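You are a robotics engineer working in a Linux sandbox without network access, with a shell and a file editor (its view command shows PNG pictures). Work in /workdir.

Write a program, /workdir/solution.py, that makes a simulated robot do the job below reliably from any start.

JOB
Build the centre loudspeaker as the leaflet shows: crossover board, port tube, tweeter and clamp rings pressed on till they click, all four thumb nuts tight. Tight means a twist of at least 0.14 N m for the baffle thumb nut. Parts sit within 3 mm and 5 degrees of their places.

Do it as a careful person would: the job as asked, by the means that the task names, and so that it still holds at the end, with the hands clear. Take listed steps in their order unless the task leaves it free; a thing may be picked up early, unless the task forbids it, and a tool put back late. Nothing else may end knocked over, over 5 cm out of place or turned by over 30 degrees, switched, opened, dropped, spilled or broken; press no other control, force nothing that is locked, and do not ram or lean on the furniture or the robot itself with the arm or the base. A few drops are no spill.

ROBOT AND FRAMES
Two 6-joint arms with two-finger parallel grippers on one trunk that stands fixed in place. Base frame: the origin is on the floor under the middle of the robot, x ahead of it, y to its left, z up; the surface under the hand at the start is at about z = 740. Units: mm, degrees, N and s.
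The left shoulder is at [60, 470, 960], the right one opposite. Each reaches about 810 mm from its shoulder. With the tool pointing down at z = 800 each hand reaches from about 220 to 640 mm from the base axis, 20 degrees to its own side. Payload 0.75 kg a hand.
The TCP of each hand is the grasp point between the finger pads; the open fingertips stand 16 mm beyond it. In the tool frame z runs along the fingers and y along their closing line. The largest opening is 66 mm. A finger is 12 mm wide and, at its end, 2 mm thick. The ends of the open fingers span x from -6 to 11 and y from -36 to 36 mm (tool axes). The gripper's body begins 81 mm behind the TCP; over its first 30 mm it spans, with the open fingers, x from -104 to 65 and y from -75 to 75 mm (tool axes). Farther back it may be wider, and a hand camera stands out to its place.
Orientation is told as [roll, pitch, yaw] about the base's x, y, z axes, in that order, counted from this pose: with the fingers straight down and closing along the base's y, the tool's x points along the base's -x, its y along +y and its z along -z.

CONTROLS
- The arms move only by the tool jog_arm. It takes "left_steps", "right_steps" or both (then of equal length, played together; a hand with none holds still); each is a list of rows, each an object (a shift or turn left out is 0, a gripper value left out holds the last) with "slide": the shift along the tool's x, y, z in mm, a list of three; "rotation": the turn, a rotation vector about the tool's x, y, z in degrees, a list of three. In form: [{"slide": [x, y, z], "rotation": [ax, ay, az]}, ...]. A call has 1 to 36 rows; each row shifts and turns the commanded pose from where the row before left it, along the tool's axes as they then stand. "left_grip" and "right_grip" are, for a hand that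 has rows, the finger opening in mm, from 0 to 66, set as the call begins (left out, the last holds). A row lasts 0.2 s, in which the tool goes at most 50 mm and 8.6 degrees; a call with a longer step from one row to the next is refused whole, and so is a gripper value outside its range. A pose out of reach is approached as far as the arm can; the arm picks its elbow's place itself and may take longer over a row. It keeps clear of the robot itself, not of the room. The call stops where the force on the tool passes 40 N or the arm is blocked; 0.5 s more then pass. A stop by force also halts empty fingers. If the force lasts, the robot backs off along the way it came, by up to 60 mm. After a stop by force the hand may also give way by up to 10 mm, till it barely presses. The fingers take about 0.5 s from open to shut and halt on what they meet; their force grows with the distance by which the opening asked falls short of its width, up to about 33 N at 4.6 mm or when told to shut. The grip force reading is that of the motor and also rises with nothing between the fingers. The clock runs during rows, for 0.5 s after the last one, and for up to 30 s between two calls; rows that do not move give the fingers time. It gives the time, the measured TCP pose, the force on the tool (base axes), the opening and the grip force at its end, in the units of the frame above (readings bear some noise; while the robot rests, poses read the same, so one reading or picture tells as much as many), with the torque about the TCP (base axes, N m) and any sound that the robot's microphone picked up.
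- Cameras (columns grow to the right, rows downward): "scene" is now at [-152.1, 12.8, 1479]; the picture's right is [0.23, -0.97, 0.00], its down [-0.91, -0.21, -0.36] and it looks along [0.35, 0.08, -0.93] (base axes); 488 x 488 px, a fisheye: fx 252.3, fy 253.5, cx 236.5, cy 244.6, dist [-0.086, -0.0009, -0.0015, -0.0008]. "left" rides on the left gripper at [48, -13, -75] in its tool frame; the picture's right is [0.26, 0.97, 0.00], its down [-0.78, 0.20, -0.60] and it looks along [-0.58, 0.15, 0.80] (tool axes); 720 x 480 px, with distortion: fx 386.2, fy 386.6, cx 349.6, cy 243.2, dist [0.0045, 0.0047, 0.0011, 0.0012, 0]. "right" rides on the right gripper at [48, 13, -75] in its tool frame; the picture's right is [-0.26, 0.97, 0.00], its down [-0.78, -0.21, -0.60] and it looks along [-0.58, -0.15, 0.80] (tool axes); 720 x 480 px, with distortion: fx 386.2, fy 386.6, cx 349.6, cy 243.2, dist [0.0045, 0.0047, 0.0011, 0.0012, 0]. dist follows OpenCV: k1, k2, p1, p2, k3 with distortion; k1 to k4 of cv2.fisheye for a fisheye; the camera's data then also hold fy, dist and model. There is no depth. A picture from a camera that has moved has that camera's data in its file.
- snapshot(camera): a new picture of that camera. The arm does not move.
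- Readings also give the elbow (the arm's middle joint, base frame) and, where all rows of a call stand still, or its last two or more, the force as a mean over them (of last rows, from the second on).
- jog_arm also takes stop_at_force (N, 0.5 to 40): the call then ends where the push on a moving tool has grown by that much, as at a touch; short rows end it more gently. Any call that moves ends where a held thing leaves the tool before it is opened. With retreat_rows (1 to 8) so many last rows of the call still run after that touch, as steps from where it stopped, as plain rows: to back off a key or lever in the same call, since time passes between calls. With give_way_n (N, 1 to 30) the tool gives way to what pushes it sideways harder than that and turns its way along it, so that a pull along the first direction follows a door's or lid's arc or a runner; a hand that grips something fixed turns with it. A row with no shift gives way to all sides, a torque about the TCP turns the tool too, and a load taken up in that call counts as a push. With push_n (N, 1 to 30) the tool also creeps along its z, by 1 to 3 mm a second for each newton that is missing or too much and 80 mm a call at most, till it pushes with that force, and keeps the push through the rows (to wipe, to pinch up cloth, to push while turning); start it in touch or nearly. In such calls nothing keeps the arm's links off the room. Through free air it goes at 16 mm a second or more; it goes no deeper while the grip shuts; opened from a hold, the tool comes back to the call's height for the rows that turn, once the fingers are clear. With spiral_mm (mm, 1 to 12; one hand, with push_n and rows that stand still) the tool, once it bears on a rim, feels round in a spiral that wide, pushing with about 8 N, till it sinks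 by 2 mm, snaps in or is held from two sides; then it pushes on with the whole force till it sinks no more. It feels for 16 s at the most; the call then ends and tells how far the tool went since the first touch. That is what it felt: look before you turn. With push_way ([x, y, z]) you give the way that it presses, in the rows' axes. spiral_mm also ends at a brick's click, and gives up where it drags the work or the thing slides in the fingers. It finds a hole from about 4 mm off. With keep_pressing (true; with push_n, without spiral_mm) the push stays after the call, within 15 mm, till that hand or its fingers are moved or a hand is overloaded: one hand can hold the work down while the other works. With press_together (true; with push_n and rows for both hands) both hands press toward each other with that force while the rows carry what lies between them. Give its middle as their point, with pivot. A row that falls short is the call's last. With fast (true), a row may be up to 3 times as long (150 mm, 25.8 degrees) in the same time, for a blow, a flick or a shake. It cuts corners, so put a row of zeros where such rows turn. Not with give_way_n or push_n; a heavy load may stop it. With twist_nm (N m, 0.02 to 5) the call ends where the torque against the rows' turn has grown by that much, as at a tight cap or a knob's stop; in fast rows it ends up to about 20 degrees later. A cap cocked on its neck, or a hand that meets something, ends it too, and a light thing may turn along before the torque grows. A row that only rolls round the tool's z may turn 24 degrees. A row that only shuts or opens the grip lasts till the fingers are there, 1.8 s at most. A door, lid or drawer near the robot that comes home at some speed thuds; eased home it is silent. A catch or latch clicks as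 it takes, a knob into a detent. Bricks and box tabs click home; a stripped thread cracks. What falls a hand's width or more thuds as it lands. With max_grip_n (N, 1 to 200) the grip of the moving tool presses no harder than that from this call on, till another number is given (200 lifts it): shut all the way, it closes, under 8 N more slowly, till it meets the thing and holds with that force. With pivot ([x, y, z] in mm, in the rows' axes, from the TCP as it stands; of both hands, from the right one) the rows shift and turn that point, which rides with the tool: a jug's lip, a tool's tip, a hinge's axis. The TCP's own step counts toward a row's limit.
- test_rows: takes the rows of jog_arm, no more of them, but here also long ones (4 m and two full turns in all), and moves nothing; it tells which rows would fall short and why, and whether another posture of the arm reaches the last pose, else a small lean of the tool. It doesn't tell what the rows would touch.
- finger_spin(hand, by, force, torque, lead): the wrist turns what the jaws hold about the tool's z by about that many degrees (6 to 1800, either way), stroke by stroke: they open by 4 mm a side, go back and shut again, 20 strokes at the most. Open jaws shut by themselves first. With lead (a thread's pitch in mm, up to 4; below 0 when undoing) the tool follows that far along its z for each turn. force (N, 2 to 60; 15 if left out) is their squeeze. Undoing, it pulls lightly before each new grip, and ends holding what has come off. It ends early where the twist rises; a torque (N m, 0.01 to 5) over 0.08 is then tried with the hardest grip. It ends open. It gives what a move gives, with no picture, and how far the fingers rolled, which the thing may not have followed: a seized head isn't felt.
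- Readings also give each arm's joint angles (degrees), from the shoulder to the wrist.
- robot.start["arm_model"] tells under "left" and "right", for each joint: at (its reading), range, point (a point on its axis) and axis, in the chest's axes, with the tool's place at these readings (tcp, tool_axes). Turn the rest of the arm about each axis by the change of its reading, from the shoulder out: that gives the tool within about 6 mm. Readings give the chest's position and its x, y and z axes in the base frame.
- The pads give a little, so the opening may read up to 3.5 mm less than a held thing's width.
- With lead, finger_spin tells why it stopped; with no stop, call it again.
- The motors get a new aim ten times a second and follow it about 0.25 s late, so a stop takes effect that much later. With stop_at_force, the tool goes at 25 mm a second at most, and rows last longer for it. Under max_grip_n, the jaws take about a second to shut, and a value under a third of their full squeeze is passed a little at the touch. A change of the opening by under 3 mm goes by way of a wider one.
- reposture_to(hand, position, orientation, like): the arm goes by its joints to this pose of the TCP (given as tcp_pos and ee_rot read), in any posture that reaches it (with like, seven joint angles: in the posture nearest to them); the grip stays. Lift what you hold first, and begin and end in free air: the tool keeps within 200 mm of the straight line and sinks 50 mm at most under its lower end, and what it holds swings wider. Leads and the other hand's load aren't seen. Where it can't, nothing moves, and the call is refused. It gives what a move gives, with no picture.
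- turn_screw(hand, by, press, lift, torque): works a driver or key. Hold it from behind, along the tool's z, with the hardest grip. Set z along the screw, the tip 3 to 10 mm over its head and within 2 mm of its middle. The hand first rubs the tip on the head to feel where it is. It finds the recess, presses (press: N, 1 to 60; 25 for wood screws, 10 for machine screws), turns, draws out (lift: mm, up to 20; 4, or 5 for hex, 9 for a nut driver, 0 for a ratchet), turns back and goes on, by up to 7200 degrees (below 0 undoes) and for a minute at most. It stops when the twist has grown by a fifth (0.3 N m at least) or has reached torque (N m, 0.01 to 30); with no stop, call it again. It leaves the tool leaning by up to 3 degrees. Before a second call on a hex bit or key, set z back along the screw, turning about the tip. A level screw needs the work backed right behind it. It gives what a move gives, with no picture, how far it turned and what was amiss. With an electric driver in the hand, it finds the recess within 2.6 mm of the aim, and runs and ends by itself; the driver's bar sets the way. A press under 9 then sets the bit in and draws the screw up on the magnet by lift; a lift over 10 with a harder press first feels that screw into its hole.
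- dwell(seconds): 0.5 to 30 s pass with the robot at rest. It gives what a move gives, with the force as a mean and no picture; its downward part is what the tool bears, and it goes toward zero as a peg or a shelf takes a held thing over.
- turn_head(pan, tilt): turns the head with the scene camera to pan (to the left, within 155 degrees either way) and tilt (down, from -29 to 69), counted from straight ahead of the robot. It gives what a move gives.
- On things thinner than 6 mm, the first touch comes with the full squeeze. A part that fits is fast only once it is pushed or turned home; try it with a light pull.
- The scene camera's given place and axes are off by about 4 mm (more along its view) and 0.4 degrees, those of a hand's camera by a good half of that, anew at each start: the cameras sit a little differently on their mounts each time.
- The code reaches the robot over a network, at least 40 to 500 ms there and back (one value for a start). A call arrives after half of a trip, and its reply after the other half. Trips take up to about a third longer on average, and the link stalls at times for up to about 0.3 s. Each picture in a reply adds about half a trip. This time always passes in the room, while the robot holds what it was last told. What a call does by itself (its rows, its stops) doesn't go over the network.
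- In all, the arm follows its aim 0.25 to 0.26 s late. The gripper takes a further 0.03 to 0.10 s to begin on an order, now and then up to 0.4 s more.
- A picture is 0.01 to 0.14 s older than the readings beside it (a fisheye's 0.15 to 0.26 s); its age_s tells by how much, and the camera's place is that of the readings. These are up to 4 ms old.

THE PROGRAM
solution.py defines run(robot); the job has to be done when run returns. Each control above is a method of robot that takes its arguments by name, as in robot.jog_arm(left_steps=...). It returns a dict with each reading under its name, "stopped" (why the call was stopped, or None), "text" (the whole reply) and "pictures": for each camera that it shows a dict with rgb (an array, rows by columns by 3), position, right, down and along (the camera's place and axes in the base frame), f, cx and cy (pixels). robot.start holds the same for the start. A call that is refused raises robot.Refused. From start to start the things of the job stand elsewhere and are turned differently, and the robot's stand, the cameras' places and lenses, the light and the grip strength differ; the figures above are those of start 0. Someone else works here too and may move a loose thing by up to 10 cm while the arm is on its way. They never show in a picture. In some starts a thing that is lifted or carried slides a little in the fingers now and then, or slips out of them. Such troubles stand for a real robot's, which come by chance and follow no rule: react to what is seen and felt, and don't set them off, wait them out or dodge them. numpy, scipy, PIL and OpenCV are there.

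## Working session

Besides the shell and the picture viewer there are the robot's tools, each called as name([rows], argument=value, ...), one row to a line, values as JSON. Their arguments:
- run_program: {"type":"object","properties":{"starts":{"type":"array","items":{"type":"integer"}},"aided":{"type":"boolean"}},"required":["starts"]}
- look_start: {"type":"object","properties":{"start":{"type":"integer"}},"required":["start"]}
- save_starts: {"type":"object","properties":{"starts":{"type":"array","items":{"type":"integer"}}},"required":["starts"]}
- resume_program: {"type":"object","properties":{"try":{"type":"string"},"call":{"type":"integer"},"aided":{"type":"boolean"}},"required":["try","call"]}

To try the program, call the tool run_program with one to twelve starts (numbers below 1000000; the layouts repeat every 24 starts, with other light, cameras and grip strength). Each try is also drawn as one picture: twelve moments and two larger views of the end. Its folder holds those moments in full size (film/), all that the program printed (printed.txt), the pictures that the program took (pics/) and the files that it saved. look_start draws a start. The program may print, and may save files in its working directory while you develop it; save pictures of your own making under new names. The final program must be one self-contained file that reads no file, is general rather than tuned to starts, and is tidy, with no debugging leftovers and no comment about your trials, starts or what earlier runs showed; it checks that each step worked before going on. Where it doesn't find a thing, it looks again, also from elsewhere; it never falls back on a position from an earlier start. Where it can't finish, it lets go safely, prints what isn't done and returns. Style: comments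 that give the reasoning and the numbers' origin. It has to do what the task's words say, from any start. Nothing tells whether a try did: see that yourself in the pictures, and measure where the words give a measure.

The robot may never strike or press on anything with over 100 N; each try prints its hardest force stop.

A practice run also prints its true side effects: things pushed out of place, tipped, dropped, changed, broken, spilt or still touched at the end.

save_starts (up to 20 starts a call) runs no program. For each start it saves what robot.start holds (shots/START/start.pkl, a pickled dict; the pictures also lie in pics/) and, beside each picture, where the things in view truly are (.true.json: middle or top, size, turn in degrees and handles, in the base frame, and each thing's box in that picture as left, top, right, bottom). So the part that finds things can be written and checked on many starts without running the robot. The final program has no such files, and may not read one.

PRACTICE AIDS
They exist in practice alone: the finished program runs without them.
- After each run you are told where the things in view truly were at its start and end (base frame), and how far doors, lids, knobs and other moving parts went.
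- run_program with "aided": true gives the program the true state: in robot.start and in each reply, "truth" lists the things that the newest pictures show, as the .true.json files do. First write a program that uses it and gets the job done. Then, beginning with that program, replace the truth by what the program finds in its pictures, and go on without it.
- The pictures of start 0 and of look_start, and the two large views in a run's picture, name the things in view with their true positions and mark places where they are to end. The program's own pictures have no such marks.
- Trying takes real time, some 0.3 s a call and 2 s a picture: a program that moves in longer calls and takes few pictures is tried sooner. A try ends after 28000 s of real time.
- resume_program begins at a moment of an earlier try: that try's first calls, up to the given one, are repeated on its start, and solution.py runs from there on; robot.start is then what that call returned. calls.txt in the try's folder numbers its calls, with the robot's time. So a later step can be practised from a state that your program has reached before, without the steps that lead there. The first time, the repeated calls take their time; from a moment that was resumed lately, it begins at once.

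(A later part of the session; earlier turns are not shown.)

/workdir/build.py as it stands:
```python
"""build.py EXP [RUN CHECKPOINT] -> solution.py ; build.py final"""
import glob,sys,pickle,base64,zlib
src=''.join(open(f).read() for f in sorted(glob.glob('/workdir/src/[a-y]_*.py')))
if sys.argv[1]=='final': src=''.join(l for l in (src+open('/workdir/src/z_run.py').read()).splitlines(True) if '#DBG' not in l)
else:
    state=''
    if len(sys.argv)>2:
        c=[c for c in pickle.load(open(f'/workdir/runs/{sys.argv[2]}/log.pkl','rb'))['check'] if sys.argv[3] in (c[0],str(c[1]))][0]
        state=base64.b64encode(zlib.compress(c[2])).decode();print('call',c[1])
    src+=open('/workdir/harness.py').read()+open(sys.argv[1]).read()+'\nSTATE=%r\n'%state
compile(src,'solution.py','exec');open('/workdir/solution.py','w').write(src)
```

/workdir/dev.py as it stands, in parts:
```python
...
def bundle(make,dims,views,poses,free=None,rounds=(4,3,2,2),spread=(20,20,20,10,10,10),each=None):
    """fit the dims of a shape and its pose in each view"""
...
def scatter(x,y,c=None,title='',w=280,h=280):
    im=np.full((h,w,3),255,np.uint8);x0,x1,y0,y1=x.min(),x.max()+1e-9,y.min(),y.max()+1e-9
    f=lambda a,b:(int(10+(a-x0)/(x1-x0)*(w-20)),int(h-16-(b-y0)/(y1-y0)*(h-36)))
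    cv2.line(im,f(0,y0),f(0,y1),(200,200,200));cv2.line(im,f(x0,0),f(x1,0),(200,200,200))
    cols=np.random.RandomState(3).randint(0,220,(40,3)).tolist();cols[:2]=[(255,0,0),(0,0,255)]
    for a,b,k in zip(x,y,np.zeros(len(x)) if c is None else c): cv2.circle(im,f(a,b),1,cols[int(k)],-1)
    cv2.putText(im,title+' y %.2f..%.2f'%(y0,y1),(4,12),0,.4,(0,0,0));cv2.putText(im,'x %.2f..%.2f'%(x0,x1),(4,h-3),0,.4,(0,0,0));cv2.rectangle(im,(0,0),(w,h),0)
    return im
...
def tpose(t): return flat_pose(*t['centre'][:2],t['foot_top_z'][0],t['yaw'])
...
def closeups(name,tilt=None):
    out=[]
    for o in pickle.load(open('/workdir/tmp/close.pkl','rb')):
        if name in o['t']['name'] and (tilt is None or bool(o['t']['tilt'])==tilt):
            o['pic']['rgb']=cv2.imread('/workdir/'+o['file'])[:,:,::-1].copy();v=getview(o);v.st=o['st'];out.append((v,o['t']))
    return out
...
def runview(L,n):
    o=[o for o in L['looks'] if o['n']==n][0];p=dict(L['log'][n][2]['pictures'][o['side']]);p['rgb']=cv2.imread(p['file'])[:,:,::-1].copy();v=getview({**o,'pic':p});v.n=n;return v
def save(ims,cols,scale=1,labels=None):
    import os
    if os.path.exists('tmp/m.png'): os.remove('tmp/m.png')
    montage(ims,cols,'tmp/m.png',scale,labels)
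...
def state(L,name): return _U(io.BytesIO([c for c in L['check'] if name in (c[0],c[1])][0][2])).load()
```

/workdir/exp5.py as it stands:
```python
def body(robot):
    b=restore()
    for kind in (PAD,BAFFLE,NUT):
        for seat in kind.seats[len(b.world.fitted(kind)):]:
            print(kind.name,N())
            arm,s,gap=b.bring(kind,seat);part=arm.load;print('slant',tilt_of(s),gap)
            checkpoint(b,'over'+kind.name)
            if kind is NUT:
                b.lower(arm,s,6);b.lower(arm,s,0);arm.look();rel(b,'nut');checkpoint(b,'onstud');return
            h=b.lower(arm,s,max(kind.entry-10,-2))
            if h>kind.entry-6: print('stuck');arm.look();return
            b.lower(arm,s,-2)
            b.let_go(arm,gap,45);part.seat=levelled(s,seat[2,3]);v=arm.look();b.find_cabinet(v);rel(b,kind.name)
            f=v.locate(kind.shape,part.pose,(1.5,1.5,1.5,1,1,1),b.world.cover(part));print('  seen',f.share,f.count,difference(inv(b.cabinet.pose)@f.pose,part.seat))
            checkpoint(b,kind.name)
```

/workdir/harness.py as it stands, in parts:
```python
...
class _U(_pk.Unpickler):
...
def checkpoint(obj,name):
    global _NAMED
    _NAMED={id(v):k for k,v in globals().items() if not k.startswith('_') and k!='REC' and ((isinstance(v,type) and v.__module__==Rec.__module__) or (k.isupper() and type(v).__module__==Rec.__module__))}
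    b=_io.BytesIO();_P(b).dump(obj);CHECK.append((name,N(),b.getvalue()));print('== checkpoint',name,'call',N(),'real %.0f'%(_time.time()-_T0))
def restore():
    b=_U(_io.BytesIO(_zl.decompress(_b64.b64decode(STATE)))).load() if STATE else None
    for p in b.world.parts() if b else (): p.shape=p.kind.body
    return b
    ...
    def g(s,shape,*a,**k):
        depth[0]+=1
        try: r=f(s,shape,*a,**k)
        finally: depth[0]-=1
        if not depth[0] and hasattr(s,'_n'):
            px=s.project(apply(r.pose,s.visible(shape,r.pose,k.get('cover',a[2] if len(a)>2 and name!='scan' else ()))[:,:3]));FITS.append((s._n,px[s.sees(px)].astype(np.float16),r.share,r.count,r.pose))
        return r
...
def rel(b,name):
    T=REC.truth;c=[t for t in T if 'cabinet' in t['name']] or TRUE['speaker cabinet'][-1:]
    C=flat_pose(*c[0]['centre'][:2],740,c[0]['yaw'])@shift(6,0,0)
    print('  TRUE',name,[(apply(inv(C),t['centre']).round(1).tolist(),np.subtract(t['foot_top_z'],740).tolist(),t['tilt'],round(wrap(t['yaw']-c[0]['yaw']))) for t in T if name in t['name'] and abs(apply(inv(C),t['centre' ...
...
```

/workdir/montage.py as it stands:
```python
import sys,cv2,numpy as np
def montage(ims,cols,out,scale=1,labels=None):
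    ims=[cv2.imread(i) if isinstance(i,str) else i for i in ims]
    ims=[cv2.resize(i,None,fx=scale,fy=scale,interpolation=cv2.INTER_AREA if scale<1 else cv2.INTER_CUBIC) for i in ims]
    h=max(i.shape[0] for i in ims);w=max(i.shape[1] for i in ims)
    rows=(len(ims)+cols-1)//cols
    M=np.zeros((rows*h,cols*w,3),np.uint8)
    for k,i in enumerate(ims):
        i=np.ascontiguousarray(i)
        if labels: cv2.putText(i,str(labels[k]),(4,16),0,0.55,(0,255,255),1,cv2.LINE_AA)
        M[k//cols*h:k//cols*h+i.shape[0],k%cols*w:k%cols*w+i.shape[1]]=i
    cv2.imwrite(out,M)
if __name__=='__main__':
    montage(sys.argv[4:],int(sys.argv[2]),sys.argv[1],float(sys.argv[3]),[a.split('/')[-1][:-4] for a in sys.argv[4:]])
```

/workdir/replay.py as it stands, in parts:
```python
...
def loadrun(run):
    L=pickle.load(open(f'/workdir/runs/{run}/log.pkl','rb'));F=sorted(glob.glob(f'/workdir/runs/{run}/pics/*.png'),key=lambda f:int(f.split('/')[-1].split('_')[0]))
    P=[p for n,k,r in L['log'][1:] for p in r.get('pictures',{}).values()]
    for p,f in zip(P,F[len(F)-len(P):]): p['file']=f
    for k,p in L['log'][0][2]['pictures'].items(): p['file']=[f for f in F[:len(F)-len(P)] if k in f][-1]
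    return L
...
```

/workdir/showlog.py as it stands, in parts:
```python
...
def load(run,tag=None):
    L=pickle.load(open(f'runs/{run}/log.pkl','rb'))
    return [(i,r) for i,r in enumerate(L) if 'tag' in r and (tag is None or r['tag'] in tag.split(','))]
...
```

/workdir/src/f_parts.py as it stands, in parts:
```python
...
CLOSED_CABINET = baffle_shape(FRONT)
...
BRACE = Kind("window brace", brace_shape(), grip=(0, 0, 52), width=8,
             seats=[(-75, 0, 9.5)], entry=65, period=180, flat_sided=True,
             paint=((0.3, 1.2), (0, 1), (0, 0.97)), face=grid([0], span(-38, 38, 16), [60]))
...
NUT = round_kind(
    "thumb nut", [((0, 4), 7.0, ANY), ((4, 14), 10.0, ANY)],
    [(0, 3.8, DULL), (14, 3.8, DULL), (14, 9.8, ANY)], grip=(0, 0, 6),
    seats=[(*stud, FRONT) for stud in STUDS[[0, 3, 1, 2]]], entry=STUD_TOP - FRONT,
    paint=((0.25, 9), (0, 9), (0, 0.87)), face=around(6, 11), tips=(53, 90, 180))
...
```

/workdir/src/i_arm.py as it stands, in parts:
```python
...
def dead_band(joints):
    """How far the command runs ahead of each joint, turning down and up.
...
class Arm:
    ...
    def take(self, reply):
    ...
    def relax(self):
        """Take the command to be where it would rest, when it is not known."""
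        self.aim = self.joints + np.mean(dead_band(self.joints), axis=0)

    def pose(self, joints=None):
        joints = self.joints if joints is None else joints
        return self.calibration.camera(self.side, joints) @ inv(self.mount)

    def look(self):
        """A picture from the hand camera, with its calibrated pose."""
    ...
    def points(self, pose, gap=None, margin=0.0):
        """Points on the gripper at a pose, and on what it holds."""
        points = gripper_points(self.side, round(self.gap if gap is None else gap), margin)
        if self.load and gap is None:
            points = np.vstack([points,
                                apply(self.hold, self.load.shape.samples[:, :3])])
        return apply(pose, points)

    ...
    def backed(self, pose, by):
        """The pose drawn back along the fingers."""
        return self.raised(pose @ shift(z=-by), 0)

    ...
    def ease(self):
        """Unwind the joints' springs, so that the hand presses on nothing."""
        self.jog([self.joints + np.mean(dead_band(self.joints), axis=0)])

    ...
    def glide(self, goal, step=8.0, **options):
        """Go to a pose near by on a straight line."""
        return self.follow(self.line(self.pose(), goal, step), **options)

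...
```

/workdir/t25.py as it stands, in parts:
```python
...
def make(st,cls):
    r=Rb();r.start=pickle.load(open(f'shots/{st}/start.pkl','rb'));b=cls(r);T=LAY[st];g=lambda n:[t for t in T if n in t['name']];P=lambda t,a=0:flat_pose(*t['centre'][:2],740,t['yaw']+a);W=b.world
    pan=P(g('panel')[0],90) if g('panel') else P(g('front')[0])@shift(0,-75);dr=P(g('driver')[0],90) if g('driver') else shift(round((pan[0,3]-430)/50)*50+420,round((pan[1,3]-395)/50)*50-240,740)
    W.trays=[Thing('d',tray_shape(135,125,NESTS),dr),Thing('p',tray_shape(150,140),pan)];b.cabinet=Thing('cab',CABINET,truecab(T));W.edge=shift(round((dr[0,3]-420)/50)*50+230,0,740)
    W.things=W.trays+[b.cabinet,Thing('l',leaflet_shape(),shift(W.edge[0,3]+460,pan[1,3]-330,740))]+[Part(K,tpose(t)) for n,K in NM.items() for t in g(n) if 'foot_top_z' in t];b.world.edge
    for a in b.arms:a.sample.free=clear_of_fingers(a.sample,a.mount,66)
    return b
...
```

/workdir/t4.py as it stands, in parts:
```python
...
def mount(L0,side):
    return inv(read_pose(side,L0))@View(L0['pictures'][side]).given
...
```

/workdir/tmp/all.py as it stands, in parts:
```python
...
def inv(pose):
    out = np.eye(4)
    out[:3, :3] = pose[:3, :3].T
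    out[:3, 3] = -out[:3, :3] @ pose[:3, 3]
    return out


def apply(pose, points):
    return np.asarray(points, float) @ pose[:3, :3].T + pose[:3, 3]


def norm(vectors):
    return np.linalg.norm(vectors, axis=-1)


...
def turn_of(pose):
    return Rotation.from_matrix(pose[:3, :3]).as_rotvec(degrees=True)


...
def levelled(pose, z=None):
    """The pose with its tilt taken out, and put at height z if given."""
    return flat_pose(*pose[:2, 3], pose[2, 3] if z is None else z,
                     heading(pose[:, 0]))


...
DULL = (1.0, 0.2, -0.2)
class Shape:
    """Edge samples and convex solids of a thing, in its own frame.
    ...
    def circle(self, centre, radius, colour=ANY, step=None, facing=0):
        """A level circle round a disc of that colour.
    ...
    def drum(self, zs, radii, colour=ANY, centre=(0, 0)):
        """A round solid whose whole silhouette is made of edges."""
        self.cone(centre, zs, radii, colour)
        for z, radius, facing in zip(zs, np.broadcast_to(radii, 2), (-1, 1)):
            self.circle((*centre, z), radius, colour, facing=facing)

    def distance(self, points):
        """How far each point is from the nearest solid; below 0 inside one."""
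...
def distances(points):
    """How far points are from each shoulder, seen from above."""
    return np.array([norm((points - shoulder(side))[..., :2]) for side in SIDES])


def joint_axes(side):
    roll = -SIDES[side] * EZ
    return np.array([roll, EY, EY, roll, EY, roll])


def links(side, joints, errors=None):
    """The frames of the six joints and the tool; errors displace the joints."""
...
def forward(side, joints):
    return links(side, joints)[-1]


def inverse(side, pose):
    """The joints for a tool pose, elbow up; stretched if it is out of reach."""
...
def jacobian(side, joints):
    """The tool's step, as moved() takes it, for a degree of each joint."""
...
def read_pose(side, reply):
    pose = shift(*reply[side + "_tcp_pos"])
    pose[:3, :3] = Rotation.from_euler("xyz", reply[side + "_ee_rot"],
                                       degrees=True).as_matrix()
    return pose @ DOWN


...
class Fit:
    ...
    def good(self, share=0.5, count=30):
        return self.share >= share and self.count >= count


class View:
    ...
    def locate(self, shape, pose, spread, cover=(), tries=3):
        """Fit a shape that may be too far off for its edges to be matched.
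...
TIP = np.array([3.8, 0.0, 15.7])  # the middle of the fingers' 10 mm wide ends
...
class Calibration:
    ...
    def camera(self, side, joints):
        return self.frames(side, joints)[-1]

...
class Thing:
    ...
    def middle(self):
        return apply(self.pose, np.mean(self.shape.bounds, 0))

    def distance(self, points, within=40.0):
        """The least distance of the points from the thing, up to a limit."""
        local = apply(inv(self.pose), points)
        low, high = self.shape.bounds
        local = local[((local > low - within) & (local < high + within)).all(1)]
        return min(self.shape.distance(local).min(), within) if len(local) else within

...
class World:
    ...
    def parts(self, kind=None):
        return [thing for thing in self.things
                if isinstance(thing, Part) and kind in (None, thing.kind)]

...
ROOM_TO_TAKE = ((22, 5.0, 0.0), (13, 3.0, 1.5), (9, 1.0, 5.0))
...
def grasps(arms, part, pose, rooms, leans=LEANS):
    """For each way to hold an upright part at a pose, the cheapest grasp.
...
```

resume_program(try="013_start8", call=56, aided=true)

```text
start 8: the program ran to its end; ended at 162 s after 25 calls; force stops 0; side effects: none; picture: runs/014_start8/film.png
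truly, at the start (base frame, mm): speaker cabinet middle [450.0, 70.0, 788.0], turned -90.0 degrees; window brace middle [462.0, 330.0, 778.0], turned 0.0 degrees; front baffle middle [430.0, 470.0, 762.0], turned 0.0 degrees; felt pad middle [320.0, 330.0, 757.0], turned 0.0 degrees; felt pad middle [607.0, 148.0, 751.0], turned 126.0 degrees; woofer middle [342.0, 105.0, 761.0], turned -114.0 degrees; woofer middle [612.0, -223.0, 761.0], turned -48.0 degrees; crossover board middle [536.0, 370.0, 757.0], turned -95.0 degrees; tweeter middle [336.0, -262.0, 758.0], turned -176.0 degrees; port tube middle [410.0, -208.0, 773.0], turned -171.0 degrees; clamp ring middle [605.0, -136.0, 746.0], turned 86.0 degrees; clamp ring middle [396.0, -398.0, 746.0], turned -92.0 degrees; baffle thumb nut middle [472.0, -95.0, 750.0], turned -170.0 degrees; baffle thumb nut middle [528.0, -85.0, 747.0], turned 18.0 degrees; baffle thumb nut middle [520.0, -197.0, 753.0], turned -129.0 degrees; speaker driver tray middle [420.0, -240.0, 746.0], turned -90.0 degrees
truly, at the end (base frame, mm): speaker cabinet middle [450.0, 70.0, 788.0], turned -90.0 degrees; window brace middle [462.0, 330.0, 778.0], turned 0.0 degrees; front baffle middle [430.0, 470.0, 762.0], turned 0.0 degrees; felt pad middle [295.0, 78.0, 751.0], turned 83.0 degrees; felt pad middle [607.0, 148.0, 751.0], turned 126.0 degrees; woofer middle [364.0, 117.0, 761.0], turned -112.0 degrees; woofer middle [612.0, -223.0, 761.0], turned -48.0 degrees; crossover board middle [536.0, 370.0, 757.0], turned -95.0 degrees; tweeter middle [336.0, -262.0, 758.0], turned -176.0 degrees; port tube middle [410.0, -208.0, 773.0], turned -171.0 degrees; clamp ring middle [605.0, -136.0, 746.0], turned 86.0 degrees; clamp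 ring middle [396.0, -398.0, 746.0], turned -92.0 degrees; baffle thumb nut middle [307.0, 38.0, 747.0], turned -23.0 degrees; green plug middle [636.0, -571.0, 746.0], turned -170.0 degrees; green plug middle [596.0, -571.0, 746.0], turned -7.0 degrees; blue plug middle [562.0, -571.0, 746.0], turned -6.0 degrees
```

```bash
cd /workdir; head -3 runs/013*/calls.txt; tail -1 runs/013*/calls.txt; cat runs/014*/out.txt | cut -c1-220 | sed 's/  */ /g'
```

```text
1 4.1 s jog_arm
2 7.4 s jog_arm
3 8.5 s turn_head
327 706.8 s snapshot
felt pad 0
 pick felt pad left lean 0 gap 62 miss [-1. 0.1 -0.5 -0. 0.4 -0.3] 9
 hold 0.97 93 gap 38.7 [-0.1 -0.1 -0.1 -0.1 0.1 0.1] 12
 hold 0.94 90 gap 38.7 [ 0. -0.1 0.1 0.2 -0.1 0.1] 15
 cab None [292.1 50.1 740.1] [ -0. -0. -89.8]
 hold 0.96 92 gap 38.7 [ 0. -0. -0. 0.1 0. -0. ] 17
 cab None [292.1 50.1 740.1] [ -0. -0. -89.8]
 over 5 [-0.9 -0.4 68.2 -0.1 0.4 0. ]
 over 3 [ 0.6 0.3 67.7 0.1 -0. 0. ]
slant 8.00000000000021 44
== checkpoint overfelt pad call 19 real 34
 lower 55 [ 0.4 0.2 54.8 0. -0. -0.1] [ 2. -4. 5.] 20
 lower -2 [ 4.8 -0.9 4.7 0.2 -0.7 -0.3] [-0. -5. 10.] 21
 TRUE felt pad []
 seen 0.5119047619047619 43 [ 6.89 -3.73 4.61 0.03 7.35 -1.53]
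== checkpoint felt pad call 25 real 43
felt pad 25
Traceback (most recent call last):
 File "solution.py", line 2252, in run
 try: body(REC)
 ~~~~^^^^^
 File "solution.py", line 2286, in body
 arm,s,gap=b.bring(kind,seat);part=arm.load;print('slant',tilt_of(s),gap)
 ~~~~~~~^^^^^^^^^^^
 File "solution.py", line 2181, in bring
 part, take, leave = self.choose(kind, seat)
 ~~~~~~~~~~~^^^^^^^^^^^^
 File "solution.py", line 2140, in choose
 raise Trouble(f"no hand gets the {kind.name} to its place")
<run_path>.Trouble: no hand gets the felt pad to its place

END calls 25 MB 171 real 44 cpu 3
```

```bash
cd /workdir; python3 - <<'EOF'
p='build.py';s=open(p).read()
s=s.replace("""        c=[c for c in pickle.load(open(f'/workdir/runs/{sys.argv[2]}/log.pkl','rb'))['check'] if""","""        L=pickle.load(open(f'/workdir/runs/{sys.argv[2]}/log.pkl','rb'));off=int(open(f'/workdir/runs/{sys.argv[2]}/calls.txt').readlines()[-1].split()[0])-len(L['log'])+1
        c=[c for c in L['check'] if""").replace("print('call',c[1])","print('call',c[1]+off)")
open(p,'w').write(s)
EOF
cat > t32.py <<'EOF'
from t25 import *
for st in range(24):
    b=make(st,Job);o=[]
    for p in b.world.parts():
        T=grasps(b.arms,p,p.pose,ROOM_TO_TAKE);d=distances(p.middle).min()
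        if not T or d>690 or min(g.cost for g in T.values())>12: o.append('%s %s d%d %s'%(p.name,p.middle[:2].round(),d,'c%.0f'%min(g.cost for g in T.values()) if T else 'NONE'))
    print(st,len(b.world.parts()),'; '.join(o))
EOF
OMP_NUM_THREADS=1 python3 t32.py; python3 build.py exp5.py 013_start8 'window brace'
```

```text
0 15 crossover board [661.  81.] d715 NONE; tweeter [ 742. -244.] d718 NONE
1 15 thumb nut [587.  53.] d672 NONE; woofer [621. -63.] d693 NONE
2 15 
3 15 
4 15 thumb nut [650. 175.] d659 NONE; woofer [631.  66.] d699 NONE; clamp ring [621. -25.] d716 NONE
5 15 
6 15 thumb nut [613. -11.] d718 NONE
7 15 woofer [ 701. -167.] d709 c10
8 15 felt pad [607. 148.] d634 NONE
9 15 woofer [ 746. -342.] d697 c9
10 15 felt pad [606. 126.] d645 NONE
11 15 
12 15 felt pad [581. 132.] d621 NONE; thumb nut [552.  54.] d644 NONE
13 14 
14 15 
15 13 thumb nut [557. -39.] d657 NONE
16 15 woofer [ 714. -211.] d703 c10
17 15 thumb nut [600.  23.] d701 c12
18 14 
19 15 tweeter [646. -73.] d707 c10
20 14 thumb nut [593.  45.] d681 NONE; clamp ring [571. -75.] d645 NONE
21 15 
22 15 crossover board [612.  23.] d710 NONE
23 13 clamp ring [ 735. -288.] d699 c10
call 304
```

```bash
cd /workdir; sed -i 's/for seat in kind.seats\[len(b.world.fitted(kind)):\]:/for seat in kind.seats[:1]:/' exp5.py; python3 build.py exp5.py 013_start8 'window brace'
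```

```text
call 304
```

resume_program(try="013_start8", call=304, aided=true)

```text
start 8: the program ran to its end; ended at 811 s after 98 calls; force stops 0; side effects: sp nut is still touched; picture: runs/015_start8/film.png
truly, at the start (base frame, mm): speaker cabinet middle [450.0, 70.0, 788.0], turned -90.0 degrees; window brace middle [462.0, 330.0, 778.0], turned 0.0 degrees; front baffle middle [430.0, 470.0, 762.0], turned 0.0 degrees; felt pad middle [320.0, 330.0, 757.0], turned 0.0 degrees; felt pad middle [607.0, 148.0, 751.0], turned 126.0 degrees; woofer middle [342.0, 105.0, 761.0], turned -114.0 degrees; woofer middle [612.0, -223.0, 761.0], turned -48.0 degrees; crossover board middle [536.0, 370.0, 757.0], turned -95.0 degrees; tweeter middle [336.0, -262.0, 758.0], turned -176.0 degrees; port tube middle [410.0, -208.0, 773.0], turned -171.0 degrees; clamp ring middle [605.0, -136.0, 746.0], turned 86.0 degrees; clamp ring middle [396.0, -398.0, 746.0], turned -92.0 degrees; baffle thumb nut middle [472.0, -95.0, 750.0], turned -170.0 degrees; baffle thumb nut middle [528.0, -85.0, 747.0], turned 18.0 degrees; baffle thumb nut middle [520.0, -197.0, 753.0], turned -129.0 degrees; speaker driver tray middle [420.0, -240.0, 746.0], turned -90.0 degrees
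truly, at the end (base frame, mm): speaker cabinet middle [288.0, 54.0, 788.0], turned -90.0 degrees; window brace middle [288.0, 124.0, 781.0], turned 90.0 degrees; front baffle middle [289.0, 48.0, 819.0], turned -90.0 degrees; felt pad middle [290.0, 77.0, 763.0], turned 91.0 degrees; felt pad middle [607.0, 148.0, 751.0], turned 126.0 degrees; woofer middle [401.0, 300.0, 767.0], turned -113.0 degrees; woofer middle [612.0, -223.0, 761.0], turned -48.0 degrees; tweeter middle [336.0, -262.0, 758.0], turned -176.0 degrees; port tube middle [410.0, -208.0, 773.0], turned -171.0 degrees; clamp ring middle [605.0, -136.0, 746.0], turned 86.0 degrees; clamp ring middle [396.0, -398.0, 746.0], turned -92.0 degrees; baffle thumb nut middle [244.0, 182.0, 837.0], turned 78.0 degrees; baffle thumb nut middle [472.0, -95.0, 750.0], turned -170.0 degrees; baffle thumb nut middle [528.0, -85.0, 747.0], turned 18.0 degrees; baffle thumb nut middle [520.0, -197.0, 753.0], turned -129.0 degrees; orange plug middle [300.0, -571.0, 746.0], turned -175.0 degrees
```

```bash
cd /workdir; cat runs/015*/out.txt | cut -c1-220 | sed 's/  */ /g'
```

```text
felt pad 0
 pick felt pad left lean 0 gap 62 miss [ 0.5 0.3 0.6 0.3 -0.2 -0.2] 8
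 hold 0.93 91 gap 39.0 [ 1.1 -0. -0.7 -0.2 0.6 -0.1] 11
 hold 0.95 93 gap 39.0 [ 0. -0. 0.1 0. -0.1 0.1] 14
 cab (0.94, 134) [292.4 50.2 739.9] [ -0. -0. -89.8]
 hold 0.91 88 gap 39.0 [ 0.1 -0.1 -0.1 0.2 0.1 -0. ] 16
 cab (0.89, 108) [292.3 50.1 739.8] [ -0. -0.1 -89.8]
 over 5 [-0.9 -1. 70.8 0.1 -0.1 -0.2]
 over 3 [-2. -1.4 67. -0.1 0.3 0.1]
 over 2.5 [-0.6 -0.7 66.1 -0. 0.2 0.1]
 over 2 [-0.4 -0.6 66.1 -0. 0.2 0.1]
 over 2 [-0.3 -0.5 66.1 -0. 0.2 0.1]
slant 8.00000000000021 44
== checkpoint overfelt pad call 21 real 19
 lower 55 [ 1.6 1.2 56.3 0.1 -0.3 -0.5] [ 2. -4. 6.] 22
 lower -2 [ 5. 1.7 5.1 0.2 -0.6 -0.3] [-8. 13. 14.] 23
 TRUE felt pad [([-29.0, 1.0, 23.0], [9.0, 38.0], 10, -179)]
 seen 0.8588235294117647 73 [ 4.12 -1.01 -5.28 -0.28 -0.57 0.7 ]
== checkpoint felt pad call 27 real 27
baffle 27
 pick baffle left lean 0 gap 44.5 miss [-0.5 0.3 0.4 -0.2 0.1 -0.1] 35
 hold 0.97 89 gap 20.7 [-0.5 0.5 0. 0.2 0.1 -0.3] 38
 hold 0.90 83 gap 20.7 [-0.2 0.1 0.2 -0.1 -0. -0.1] 41
 cab None [292.2 49.9 739.8] [ -0. 0. -89.9]
 hold 0.93 86 gap 20.7 [ 0.1 -0. -0.1 0. 0. 0. ] 43
 cab None [292.2 49.9 739.8] [ -0. 0. -89.9]
 over 5 [ 0.8 -0. 27.2 -0.2 0.1 -0.1]
 over 3 [-0.9 -0.5 23.1 0. -0. -0.2]
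 over 2.5 [-1.5 -0.8 21.7 -0.1 0.2 -0.1]
 over 2 [-1.4 -0.8 21.7 -0.1 0.2 0. ]
 over 2 [-1.3 -0.6 21.7 -0.1 0.2 0.1]
slant 0.0 31.5
== checkpoint overbaffle call 48 real 47
 lower 11.099999999999994 [-0.1 0.4 12.6 0.1 -0. 0.1] [ 2. -4. 3.] 49
 lower -2 [0.6 0.8 0.5 0.1 0.1 0.1] [ 2. -4. 5.] 50
 TRUE baffle [([0.0, 0.0, 79.0], [75.0, 84.0], 0, 0)]
 seen 1.0 209 [ 0.02 0.03 -0.06 0.1 0.05 0.02]
== checkpoint baffle call 54 real 53
thumb nut 54
aside thumb nut [ 330. -160. 752.] [400. 39. 740.]
 pick thumb nut right lean 40 gap 42.0 miss [-0.4 -0.9 -0.8 -0.2 0. -0.2] 63
 hold 0.81 69 gap 18.8 [ 0. -0.3 -0.5 -0.2 -1.7 -0.2] 66
 hold 0.80 68 gap 18.8 [ 0. -0.1 -0.1 0.1 -0.6 0.1] 68
 pick thumb nut left lean 0 gap 42.0 miss [ 1.2 -1.5 2.5 -0.2 -0.2 0. ] 84
 hold 0.83 67 gap 18.8 [ 1.2 0.2 -0.2 0.1 1.2 -0. ] 87
 hold 0.88 72 gap 18.8 [-0.5 0.2 0.3 0. -3.6 -0. ] 90
 cab (0.81, 98) [293.1 49.8 740.4] [ 0.1 0.1 -89.8]
 hold 0.85 69 gap 18.8 [ 0.3 -0.2 0.3 0.2 3.8 0. ] 92
 cab (0.84, 100) [293.1 49.7 740.5] [ 0.1 0.1 -89.7]
 over 5 [ 1. 2.3 19.5 0.2 -0.1 0.1]
 over 3 [ 0.4 0.9 15.4 0. -0.2 0.2]
 over 2.5 [ 0.1 0.5 13.9 -0.2 -0. -0. ]
slant 2.2588727439225506e-06 29.0
== checkpoint overthumb nut call 95 real 96
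 lower 6 [-0.2 0.9 6.3 0.2 0.1 -0.1] [ 2. -2. 5.] 96
 lower 0 [ 0.1 1.1 2.9 0.3 -0.1 0.1] [-1. 4. 13.] 97
 TRUE nut [([-134.0, -44.0, 97.0], [90.0, 104.0], 0, 168)]
== checkpoint onstud call 98 real 99
END calls 98 MB 226 real 99 cpu 7
```

```bash
cd /workdir; python3 show.py 015_start8 4 0.55 16 27 43 54 87c 90c 92c 98c
```

```text
8
```

View /workdir/tmp/m.png

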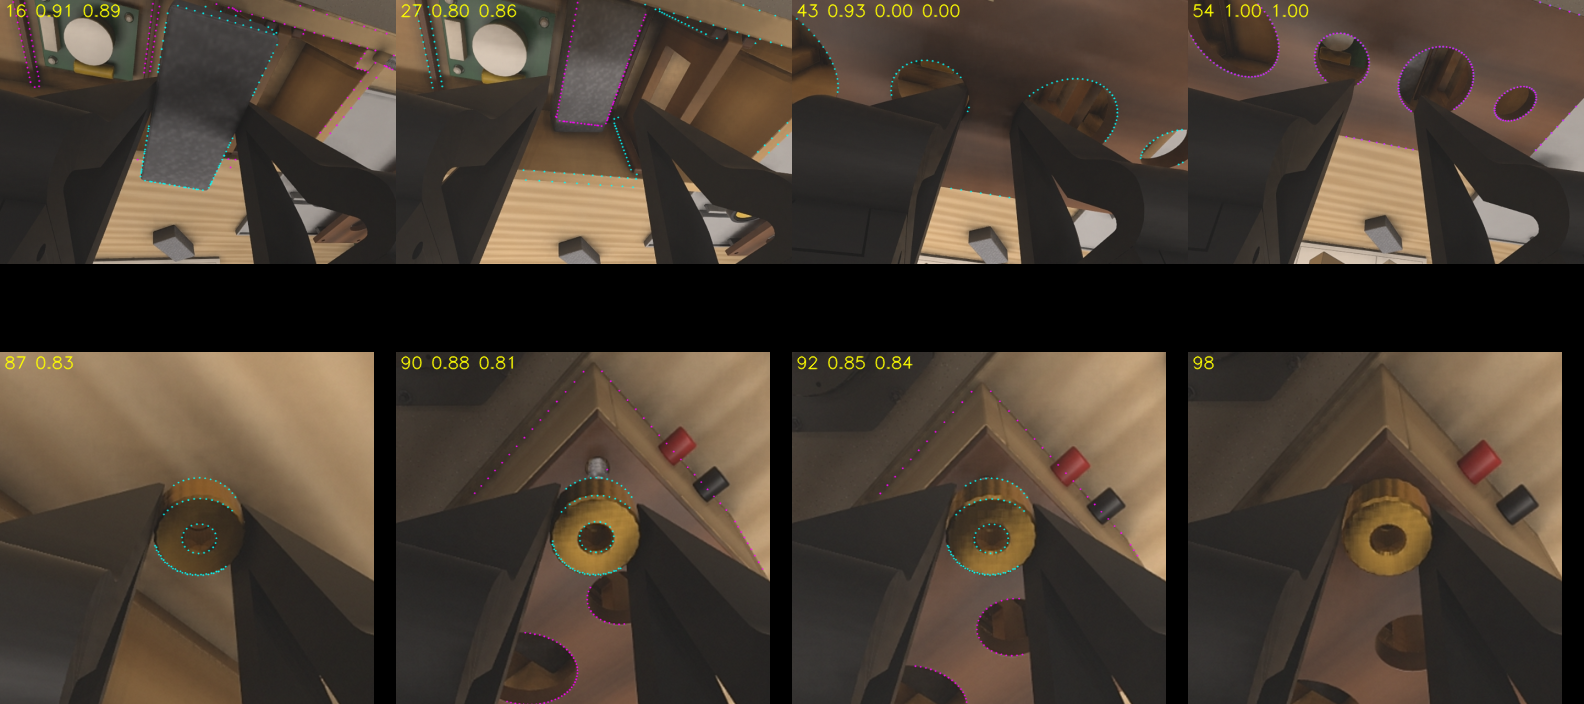

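```bash
cd /workdir; cat > t33.py <<'EOF'
from dev import *
L=loadrun('015_start8');b=state(L,'onstud');arm=b.arms[0]
for n in (54,90,92,98):
    v=runview(L,n);f=v.locate(CLOSED_CABINET,b.cabinet.pose,(2,2,2,.3,.3,.5),[(NUT.body,v.camera@inv(arm.mount)@arm.hold)]);g=v.locate(NUT.shape,v.camera@inv(arm.mount)@arm.hold,(1.5,1.5,1.5,1,1,.01))
    print(n,f.share,f.count,f.pose[:3,3],turn_of(f.pose),'nut',g.share,g.pose[:3,3],(arm.mount@inv(v.camera)@g.pose)[:3,3],[t['centre'] for t in L['log'][n][2]['truth'] if 'nut' in t['name'] and t['centre'][2]>790])
for n in range(92,99): print(n,L['log'][n][2].get('left_tcp_pos'),L['log'][n][2].get('time'))
print(arm.pose(v.joints if hasattr(v,'joints') else None)[:3,3],forward('left',arm.joints)[:3,3])
b=state(L,'overfelt pad');arm=b.arms[0]
for n in (21,22,23):
    T=arm.pose(inverse('left',read_pose('left',L['log'][n][2])));print(n,b.world.parts(BRACE)[0].distance(arm.points(T,39)),(inv(b.cabinet.pose)@T)[:3,2:].T)
EOF
OMP_NUM_THREADS=1 python3 t33.py
```

```text
54 1.0 195 [293.11  49.71 739.96] [  0.14   0.04 -89.71] nut 0.12686567164179105 [290.99  57.6  854.28] [ 4.34 -3.94 20.49] []
90 0.8429752066115702 102 [292.67  50.08 740.7 ] [  0.06   0.13 -89.81] nut 0.8554216867469879 [246.31 183.65 855.28] [ 2.61  0.64 19.85] [[241.0, 183.0, 864.0]]
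92 0.8487394957983193 101 [292.68  50.06 740.84] [  0.09   0.18 -89.76] nut 0.8395061728395061 [247.34 184.85 843.11] [ 2.92  0.22 19.38] [[243.0, 184.0, 852.0]]
98 0.8688524590163934 106 [292.41  50.04 740.68] [  0.02   0.07 -89.75] nut 0.8554216867469879 [248.83 183.   827.54] [ 2.96  0.6  19.43] [[244.0, 182.0, 837.0]]
92 None None
93 [248.4, 181.6, 863.9] 806.8
94 [247.1, 182.2, 859.8] 807.6
95 [246.8, 182.5, 858.3] 808.4
96 [247.0, 182.8, 850.7] 809.8
97 [247.2, 182.5, 847.3] 811.2
98 None None
[249.41 180.56 847.04] [246.46 181.82 847.26]
21 22.68348282048717 [[ -0.14   0.01  -0.99]
 [-32.24  -4.85 102.92]]
22 18.10909957085253 [[ -0.13   0.01  -0.99]
 [-30.65  -3.26  93.15]]
23 7.008678065318772 [[ -0.13   0.02  -0.99]
 [-27.33  -2.74  41.95]]
```

```bash
cd /workdir; cat > t34.py <<'EOF'
from dev import *
def make(rb,rt,rh,z0,zt):
    S=Shape(1.);S.drum((z0,13.5),rb);S.samples=S.samples[S.samples[:,2]<13];S.circle((0,0,zt),rt);S.circle((0,0,14),rh,DULL);return S
V=[];P=[]
for v,t in closeups('nut',False):
    f=v.locate(NUT.shape,tpose(t),(3,3,.05,.01,.01,.01))
    if f.good(.6,50) and norm(f.pose[:3,3]-v.camera[:3,3])<200: V.append(v);P.append(levelled(f.pose,t['foot_top_z'][0]))
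print(len(V));bundle(make,dict(rb=9.9,rt=9.6,rh=3.8,z0=4,zt=14),V,P,spread=(3,3,.02,.01,.01,.01),rounds=(3,2,2))
EOF
OMP_NUM_THREADS=1 python3 t34.py
cat > exp6.py <<'EOF'
def body(robot):
    b=restore();arm=b.arms[0];arm.ease()
    for k in range(3):
        r=arm.take(robot.finger_spin(hand='left',by=1800 if k else 360,force=15,torque=0.2,lead=1.0));print({k:v for k,v in r.items() if k not in('truth','pictures','text') and not k.startswith(('right','chest','head'))});print(r['text'].split('\n')[-3:]);arm.load=None
        arm.look();rel(b,'nut');print(apply(inv(b.cabinet.pose)@arm.pose(),TIP))
        if r['stopped']: break
    arm.relax();arm.glide(arm.backed(arm.pose(),40));print(apply(inv(b.cabinet.pose)@arm.pose(),TIP));arm.look();rel(b,'nut');checkpoint(b,'spun')
EOF
python3 build.py exp6.py 015_start8 onstud
```

```text
19
rb=10.04(0.02) rt=9.53(0.02) rh=3.79(0.02) z0=4.89(0.10) zt=14.19(0.07) median px 0.30
call 402
```

resume_program(try="015_start8", call=402, aided=true)

```text
start 8: the program ran to its end; ended at 867 s after 5 calls; force stops 0; side effects: sp baffle is still touched; sp nut is still touched; picture: runs/016_start8/film.png
truly, at the start (base frame, mm): speaker cabinet middle [450.0, 70.0, 788.0], turned -90.0 degrees; window brace middle [462.0, 330.0, 778.0], turned 0.0 degrees; front baffle middle [430.0, 470.0, 762.0], turned 0.0 degrees; felt pad middle [320.0, 330.0, 757.0], turned 0.0 degrees; felt pad middle [607.0, 148.0, 751.0], turned 126.0 degrees; woofer middle [342.0, 105.0, 761.0], turned -114.0 degrees; woofer middle [612.0, -223.0, 761.0], turned -48.0 degrees; crossover board middle [536.0, 370.0, 757.0], turned -95.0 degrees; tweeter middle [336.0, -262.0, 758.0], turned -176.0 degrees; port tube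 middle [410.0, -208.0, 773.0], turned -171.0 degrees; clamp ring middle [605.0, -136.0, 746.0], turned 86.0 degrees; clamp ring middle [396.0, -398.0, 746.0], turned -92.0 degrees; baffle thumb nut middle [472.0, -95.0, 750.0], turned -170.0 degrees; baffle thumb nut middle [528.0, -85.0, 747.0], turned 18.0 degrees; baffle thumb nut middle [520.0, -197.0, 753.0], turned -129.0 degrees; speaker driver tray middle [420.0, -240.0, 746.0], turned -90.0 degrees
truly, at the end (base frame, mm): speaker cabinet middle [283.0, 62.0, 805.0], turned -89.0 degrees; window brace middle [281.0, 132.0, 801.0], turned 91.0 degrees; front baffle middle [284.0, 54.0, 836.0], turned -89.0 degrees; felt pad middle [283.0, 86.0, 781.0], turned 91.0 degrees; felt pad middle [607.0, 148.0, 751.0], turned 126.0 degrees; woofer middle [401.0, 300.0, 767.0], turned -113.0 degrees; woofer middle [612.0, -223.0, 761.0], turned -48.0 degrees; crossover board middle [282.0, 27.0, 780.0], turned -89.0 degrees; tweeter middle [336.0, -262.0, 758.0], turned -176.0 degrees; port tube middle [410.0, -208.0, 773.0], turned -171.0 degrees; clamp ring middle [605.0, -136.0, 746.0], turned 86.0 degrees; clamp ring middle [396.0, -398.0, 746.0], turned -92.0 degrees; baffle thumb nut middle [239.0, 187.0, 861.0], turned -70.0 degrees; baffle thumb nut middle [520.0, -197.0, 753.0], turned -129.0 degrees; orange plug middle [300.0, -571.0, 746.0], turned -175.0 degrees; speaker panel tray middle [430.0, 395.0, 749.0], turned -90.0 degrees
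```

```bash
cd /workdir; ls runs | tail -2; cat $(ls -d runs/* | tail -1)/out.txt | cut -c1-700 | sed 's/  */ /g'
```

```text
015_start8
016_start8
 [2] finger_spin stopped=the grip shut on nothing heard=None
{'stopped': 'the grip shut on nothing', 'time': 864.5, 'left_tcp_pos': [250.4, 182.2, 839.7], 'left_ee_rot': [0.4, 0.5, -164.1], 'left_force': [3.6, -1.3, 5.4], 'left_mean force': [3.28, -0.94, 5.11], 'left_moment': [0.16, 0.02, -0.06], 'left_finger_gap': 19.7, 'left_gripper_force': 13.9, 'left_joint angles': [56.7, 12.0, 0.0, 120.2, -0.6, 47.2, -107.0], 'left_elbow': [127.0, 368.5, 1242.5], 'fingers rolled': 150.0, 'strokes': 2}
['fingers rolled: 150.0', 'strokes: 2', 'stopped: the grip shut on nothing']
 TRUE nut [([-134.0, -43.0, 97.0], [90.0, 104.0], 0, 18)]
[-131.18 -35.55 83.45]
[-140.42 -42.03 107.59]
 TRUE nut [([-131.7, -41.8, 121.0], [113.0, 129.0], 3, 19)]
== checkpoint spun call 5 real 53
END calls 5 MB 92 real 53 cpu 0
```

```bash
cd /workdir; cat > t35.py <<'EOF'
from dev import *
def tau(side,q,f,m):
    *F,T=links(side,q);A=np.einsum('nab,nb->na',np.array(F)[:,:3,:3],joint_axes(side));w=F[4][:3,3]
    return np.array([-np.cross(A[i],w-F[i][:3,3])@f/1000 if i<3 else -A[i]@m for i in range(6)])
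if __name__=='__main__':
  M=sum([loadrun(r)['moves'] for r in ('014_start8','015_start8')],[]);M=[m for m in M if m['k'].get('push') is None]
  X=np.array([m['sent']-m['q'] for m in M]);T=np.array([tau(m['side'],m['q'],m['f'],m['m']) for m in M]);c=[m['rows']>2 for m in M]
  ims=[scatter(T[:,i],X[:,i],c,'j%d lead vs tau'%i) for i in (0,1,2,4)]
  D=[d for d in pickle.load(open('runs/010_start0/fine.pkl','rb'))][:53]
  X=np.array([d['aim']-d['q'] for d in D]);T=np.array([tau('left',d['q'],d['f'],d['m']) for d in D])
  ims+=[scatter(T[:,i],X[:,i],None,'j%d'%i) for i in (0,1,2,4)]
  for i in (0,1,2,4):
      p=np.polyfit(T[:,i],X[:,i],1);ims.append(scatter(np.arange(len(D)),X[:,i]-np.polyval(p,T[:,i]),T[:,i]>0,'res j%d K%.1f'%(i,1/p[0])))
  save(ims,4)
EOF
OMP_NUM_THREADS=1 python3 t35.py
```

```text
(no output)
```

View /workdir/tmp/m.png

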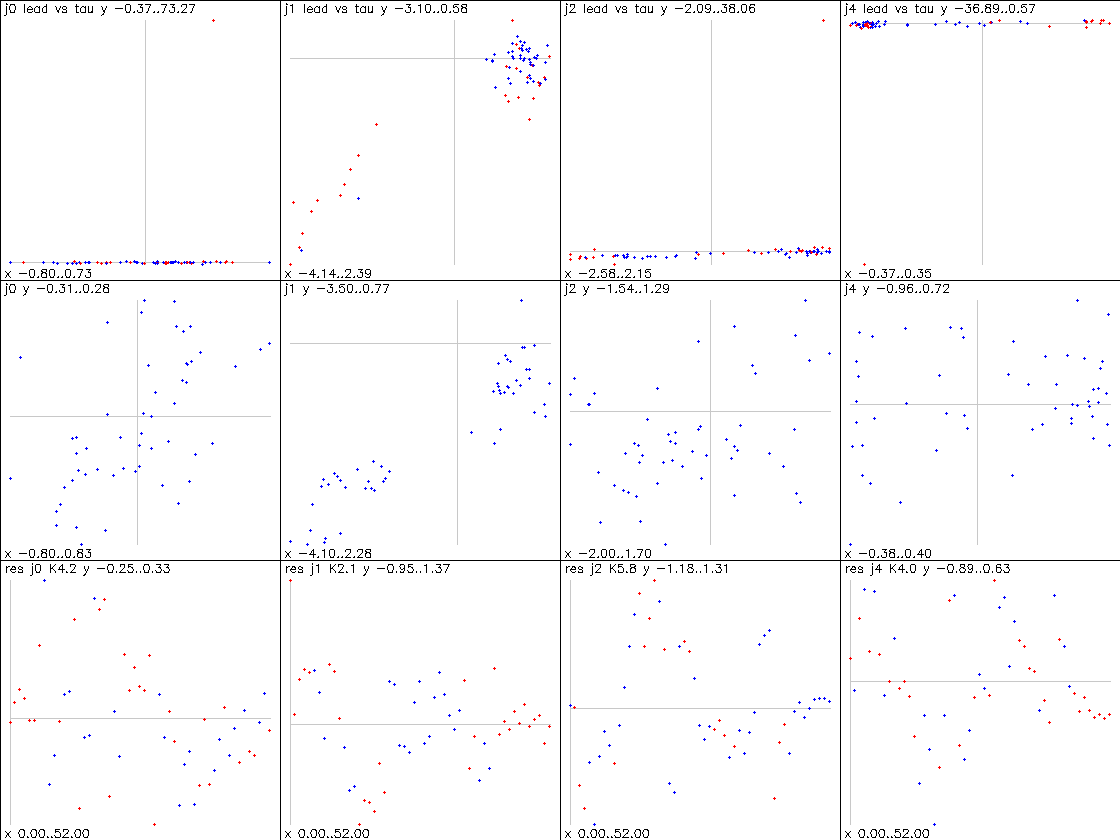

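```bash
cd /workdir; cat > t36.py <<'EOF'
from t35 import *
def est(q,t):
    d,u=dead_band(q);lo=np.array([-.35,1.6+2.2*(d[1]-u[1]),-1.7,-.08,-.3,-.03]);hi=np.array([.35,1.6,1.7,.08,.3,.03])
    return d+(u-d)*np.clip((t-lo)/(hi-lo),0,1)
if __name__=='__main__':
  for r in ('014_start8','015_start8'):
    L=loadrun(r)
    for m in L['moves']:
        if abs(m['sent']-m['q']).max()>6: print(r,m['n'],m['side'],m['rows'],m['q0'],m['goal'],m['q'],L['log'][m['n']][2]['text'].split('\n')[-3:])
  E=[]
  for st in (0,1,4):
    D=pickle.load(open(f'runs/010_start{st}/fine.pkl','rb'))
    for k in range(4):
        S=[d for d in D[53*k:53*k+53] if d['tag']=='step']
        E.append([jacobian('left',d['q'])@(d['q']+est(d['q'],tau('left',d['q'],d['f'],d['m']))-d['aim']) for d in S])
  E=np.array(E);print('mean',E.mean(1).std(0));E-=E.mean(1,keepdims=True);print('std',E.std((0,1)))
  for k in (1,2,3,5,8): print(k,(E[:,k:]*E[:,:-k]).mean((0,1))/E.var((0,1)),(E[:,k:]-E[:,:-k]).std((0,1)))
EOF
OMP_NUM_THREADS=1 python3 t36.py
```

```text
014_start8 1 left 20 [ 56.73  20.9  101.27   0.    59.92  56.97] [ 26.94   6.17 130.85   0.93  44.27 -63.21] [ -46.3     7.16   92.58    0.27   81.11 -136.05] ['chest position: [0.2, -0.2, 960.1]', 'chest axes: [[1.0, 0.0, 0.0], [0.0, 1.0, 0.0], [0.0, 0.0, 1.0]]', 'head pan, tilt: [0.0, 48.0]']
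mean [0.37 0.4  1.57 0.12 0.08 0.04]
std [1.23 1.1  1.82 0.28 0.25 0.21]
1 [0.23 0.26 0.17 0.17 0.26 0.14] [1.52 1.34 2.35 0.36 0.3  0.28]
2 [ 0.1   0.07 -0.06 -0.09 -0.04 -0.04] [1.66 1.5  2.67 0.41 0.36 0.31]
3 [-0.09 -0.11 -0.2  -0.25 -0.23 -0.21] [1.83 1.65 2.85 0.44 0.39 0.33]
5 [ 0.   -0.08  0.09  0.06 -0.03  0.02] [1.77 1.63 2.47 0.38 0.36 0.3 ]
8 [-0.04  0.01 -0.01  0.02  0.05  0.02] [1.81 1.56 2.59 0.39 0.35 0.3 ]
```

```bash
cd /workdir; cat > t37.py <<'EOF'
from t36 import *
R=[]
for st in (0,1,4):
    D=pickle.load(open(f'runs/010_start{st}/fine.pkl','rb'))
    for k in range(4):
        S=[d for d in D[53*k:53*k+53] if d['tag']=='step']
        e=np.array([jacobian('left',d['q'])@(d['q']+est(d['q'],tau('left',d['q'],d['f'],d['m']))-d['aim']) for d in S]);e-=e.mean(0)
        for i in range(1,len(S)): s=jacobian('left',S[i]['q'])@(S[i]['aim']-S[i-1]['aim']);R.append((norm(s[:3]),*e[i],*e[i-1]))
R=np.array(R)
for lo,hi in ((0,.01),(.01,1.5),(1.5,2.2),(2.2,3),(3,5),(5,15),(15,60)):
    r=R[(R[:,0]>=lo)&(R[:,0]<hi)];phi=(r[:,1:7]*r[:,7:]).sum(0)/(r[:,7:]**2).sum(0);print(lo,hi,len(r),'phi',phi,'innov',(r[:,1:7]-phi*r[:,7:]).std(0))
M=sum([loadrun(r)['moves'][1:] for r in ('014_start8','015_start8')],[]);R=[]
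for a,m in zip(M,M[1:]):
    if a['side']==m['side'] and m['k'].get('push') is None:
        J=jacobian(m['side'],m['q']);f=lambda m:m['q']+est(m['q'],tau(m['side'],m['q'],m['f'],m['m']))
        R.append((norm((J@(m['sent']-m['a0']))[:3]),*J@(m['q']-m['goal']),*J@(f(m)-f(a)-(m['sent']-m['a0'])),m['n']-a['n']))
R=np.array(R)
for lo,hi in ((0,1.5),(1.5,3),(3,6),(6,15),(15,60),(60,2000)):
    r=R[(R[:,0]>=lo)&(R[:,0]<hi)];print(lo,hi,len(r),'miss mean',r[:,1:4].mean(0),'std',r[:,1:7].std(0),'innov',r[r[:,-1]<3][:,7:10].std(0))
EOF
OMP_NUM_THREADS=1 python3 t37.py
```

```text
0 0.01 36 phi [0.82 0.73 0.56 0.69 0.85 0.97] innov [1.   0.88 1.25 0.13 0.1  0.16]
0.01 1.5 53 phi [0.53 0.55 0.41 0.33 0.64 0.29] innov [0.99 0.74 1.4  0.18 0.16 0.19]
1.5 2.2 93 phi [0.36 0.4  0.35 0.54 0.5  0.37] innov [0.99 0.78 1.25 0.2  0.18 0.2 ]
2.2 3 92 phi [0.48 0.47 0.34 0.43 0.55 0.18] innov [0.9  0.79 1.4  0.2  0.18 0.16]
3 5 98 phi [0.52 0.48 0.35 0.32 0.55 0.24] innov [0.79 0.87 1.95 0.26 0.21 0.19]
5 15 51 phi [-0.16 -0.33  0.04 -0.44 -0.43 -0.21] innov [1.13 1.18 1.73 0.29 0.2  0.22]
15 60 105 phi [-0.56 -0.41 -0.53 -0.71 -0.61 -0.37] innov [1.44 1.32 2.07 0.28 0.27 0.23]
0 1.5 7 miss mean [-0.35  0.45 -0.99] std [0.49 0.64 0.38 0.12 0.06 0.06] innov [0.82 0.57 0.3 ]
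1.5 3 8 miss mean [-0.28  0.47 -0.16] std [0.81 0.92 1.12 0.19 0.18 0.14] innov [0.85 0.9  0.7 ]
3 6 10 miss mean [-0.53  0.33 -0.42] std [0.86 0.68 1.1  0.19 0.14 0.12] innov [1.57 1.1  1.16]
6 15 16 miss mean [-0.2   0.04  0.08] std [1.37 0.73 1.21 0.17 0.18 0.11] innov [1.12 0.76 0.75]
15 60 16 miss mean [ 0.24 -0.15  0.03] std [1.8  1.14 1.35 0.21 0.25 0.15] innov [27.25 66.68  3.  ]
60 2000 9 miss mean [ 0.5  -0.37  1.37] std [1.46 1.12 2.84 0.21 0.45 0.26] innov [2.12 2.12 2.1 ]
```

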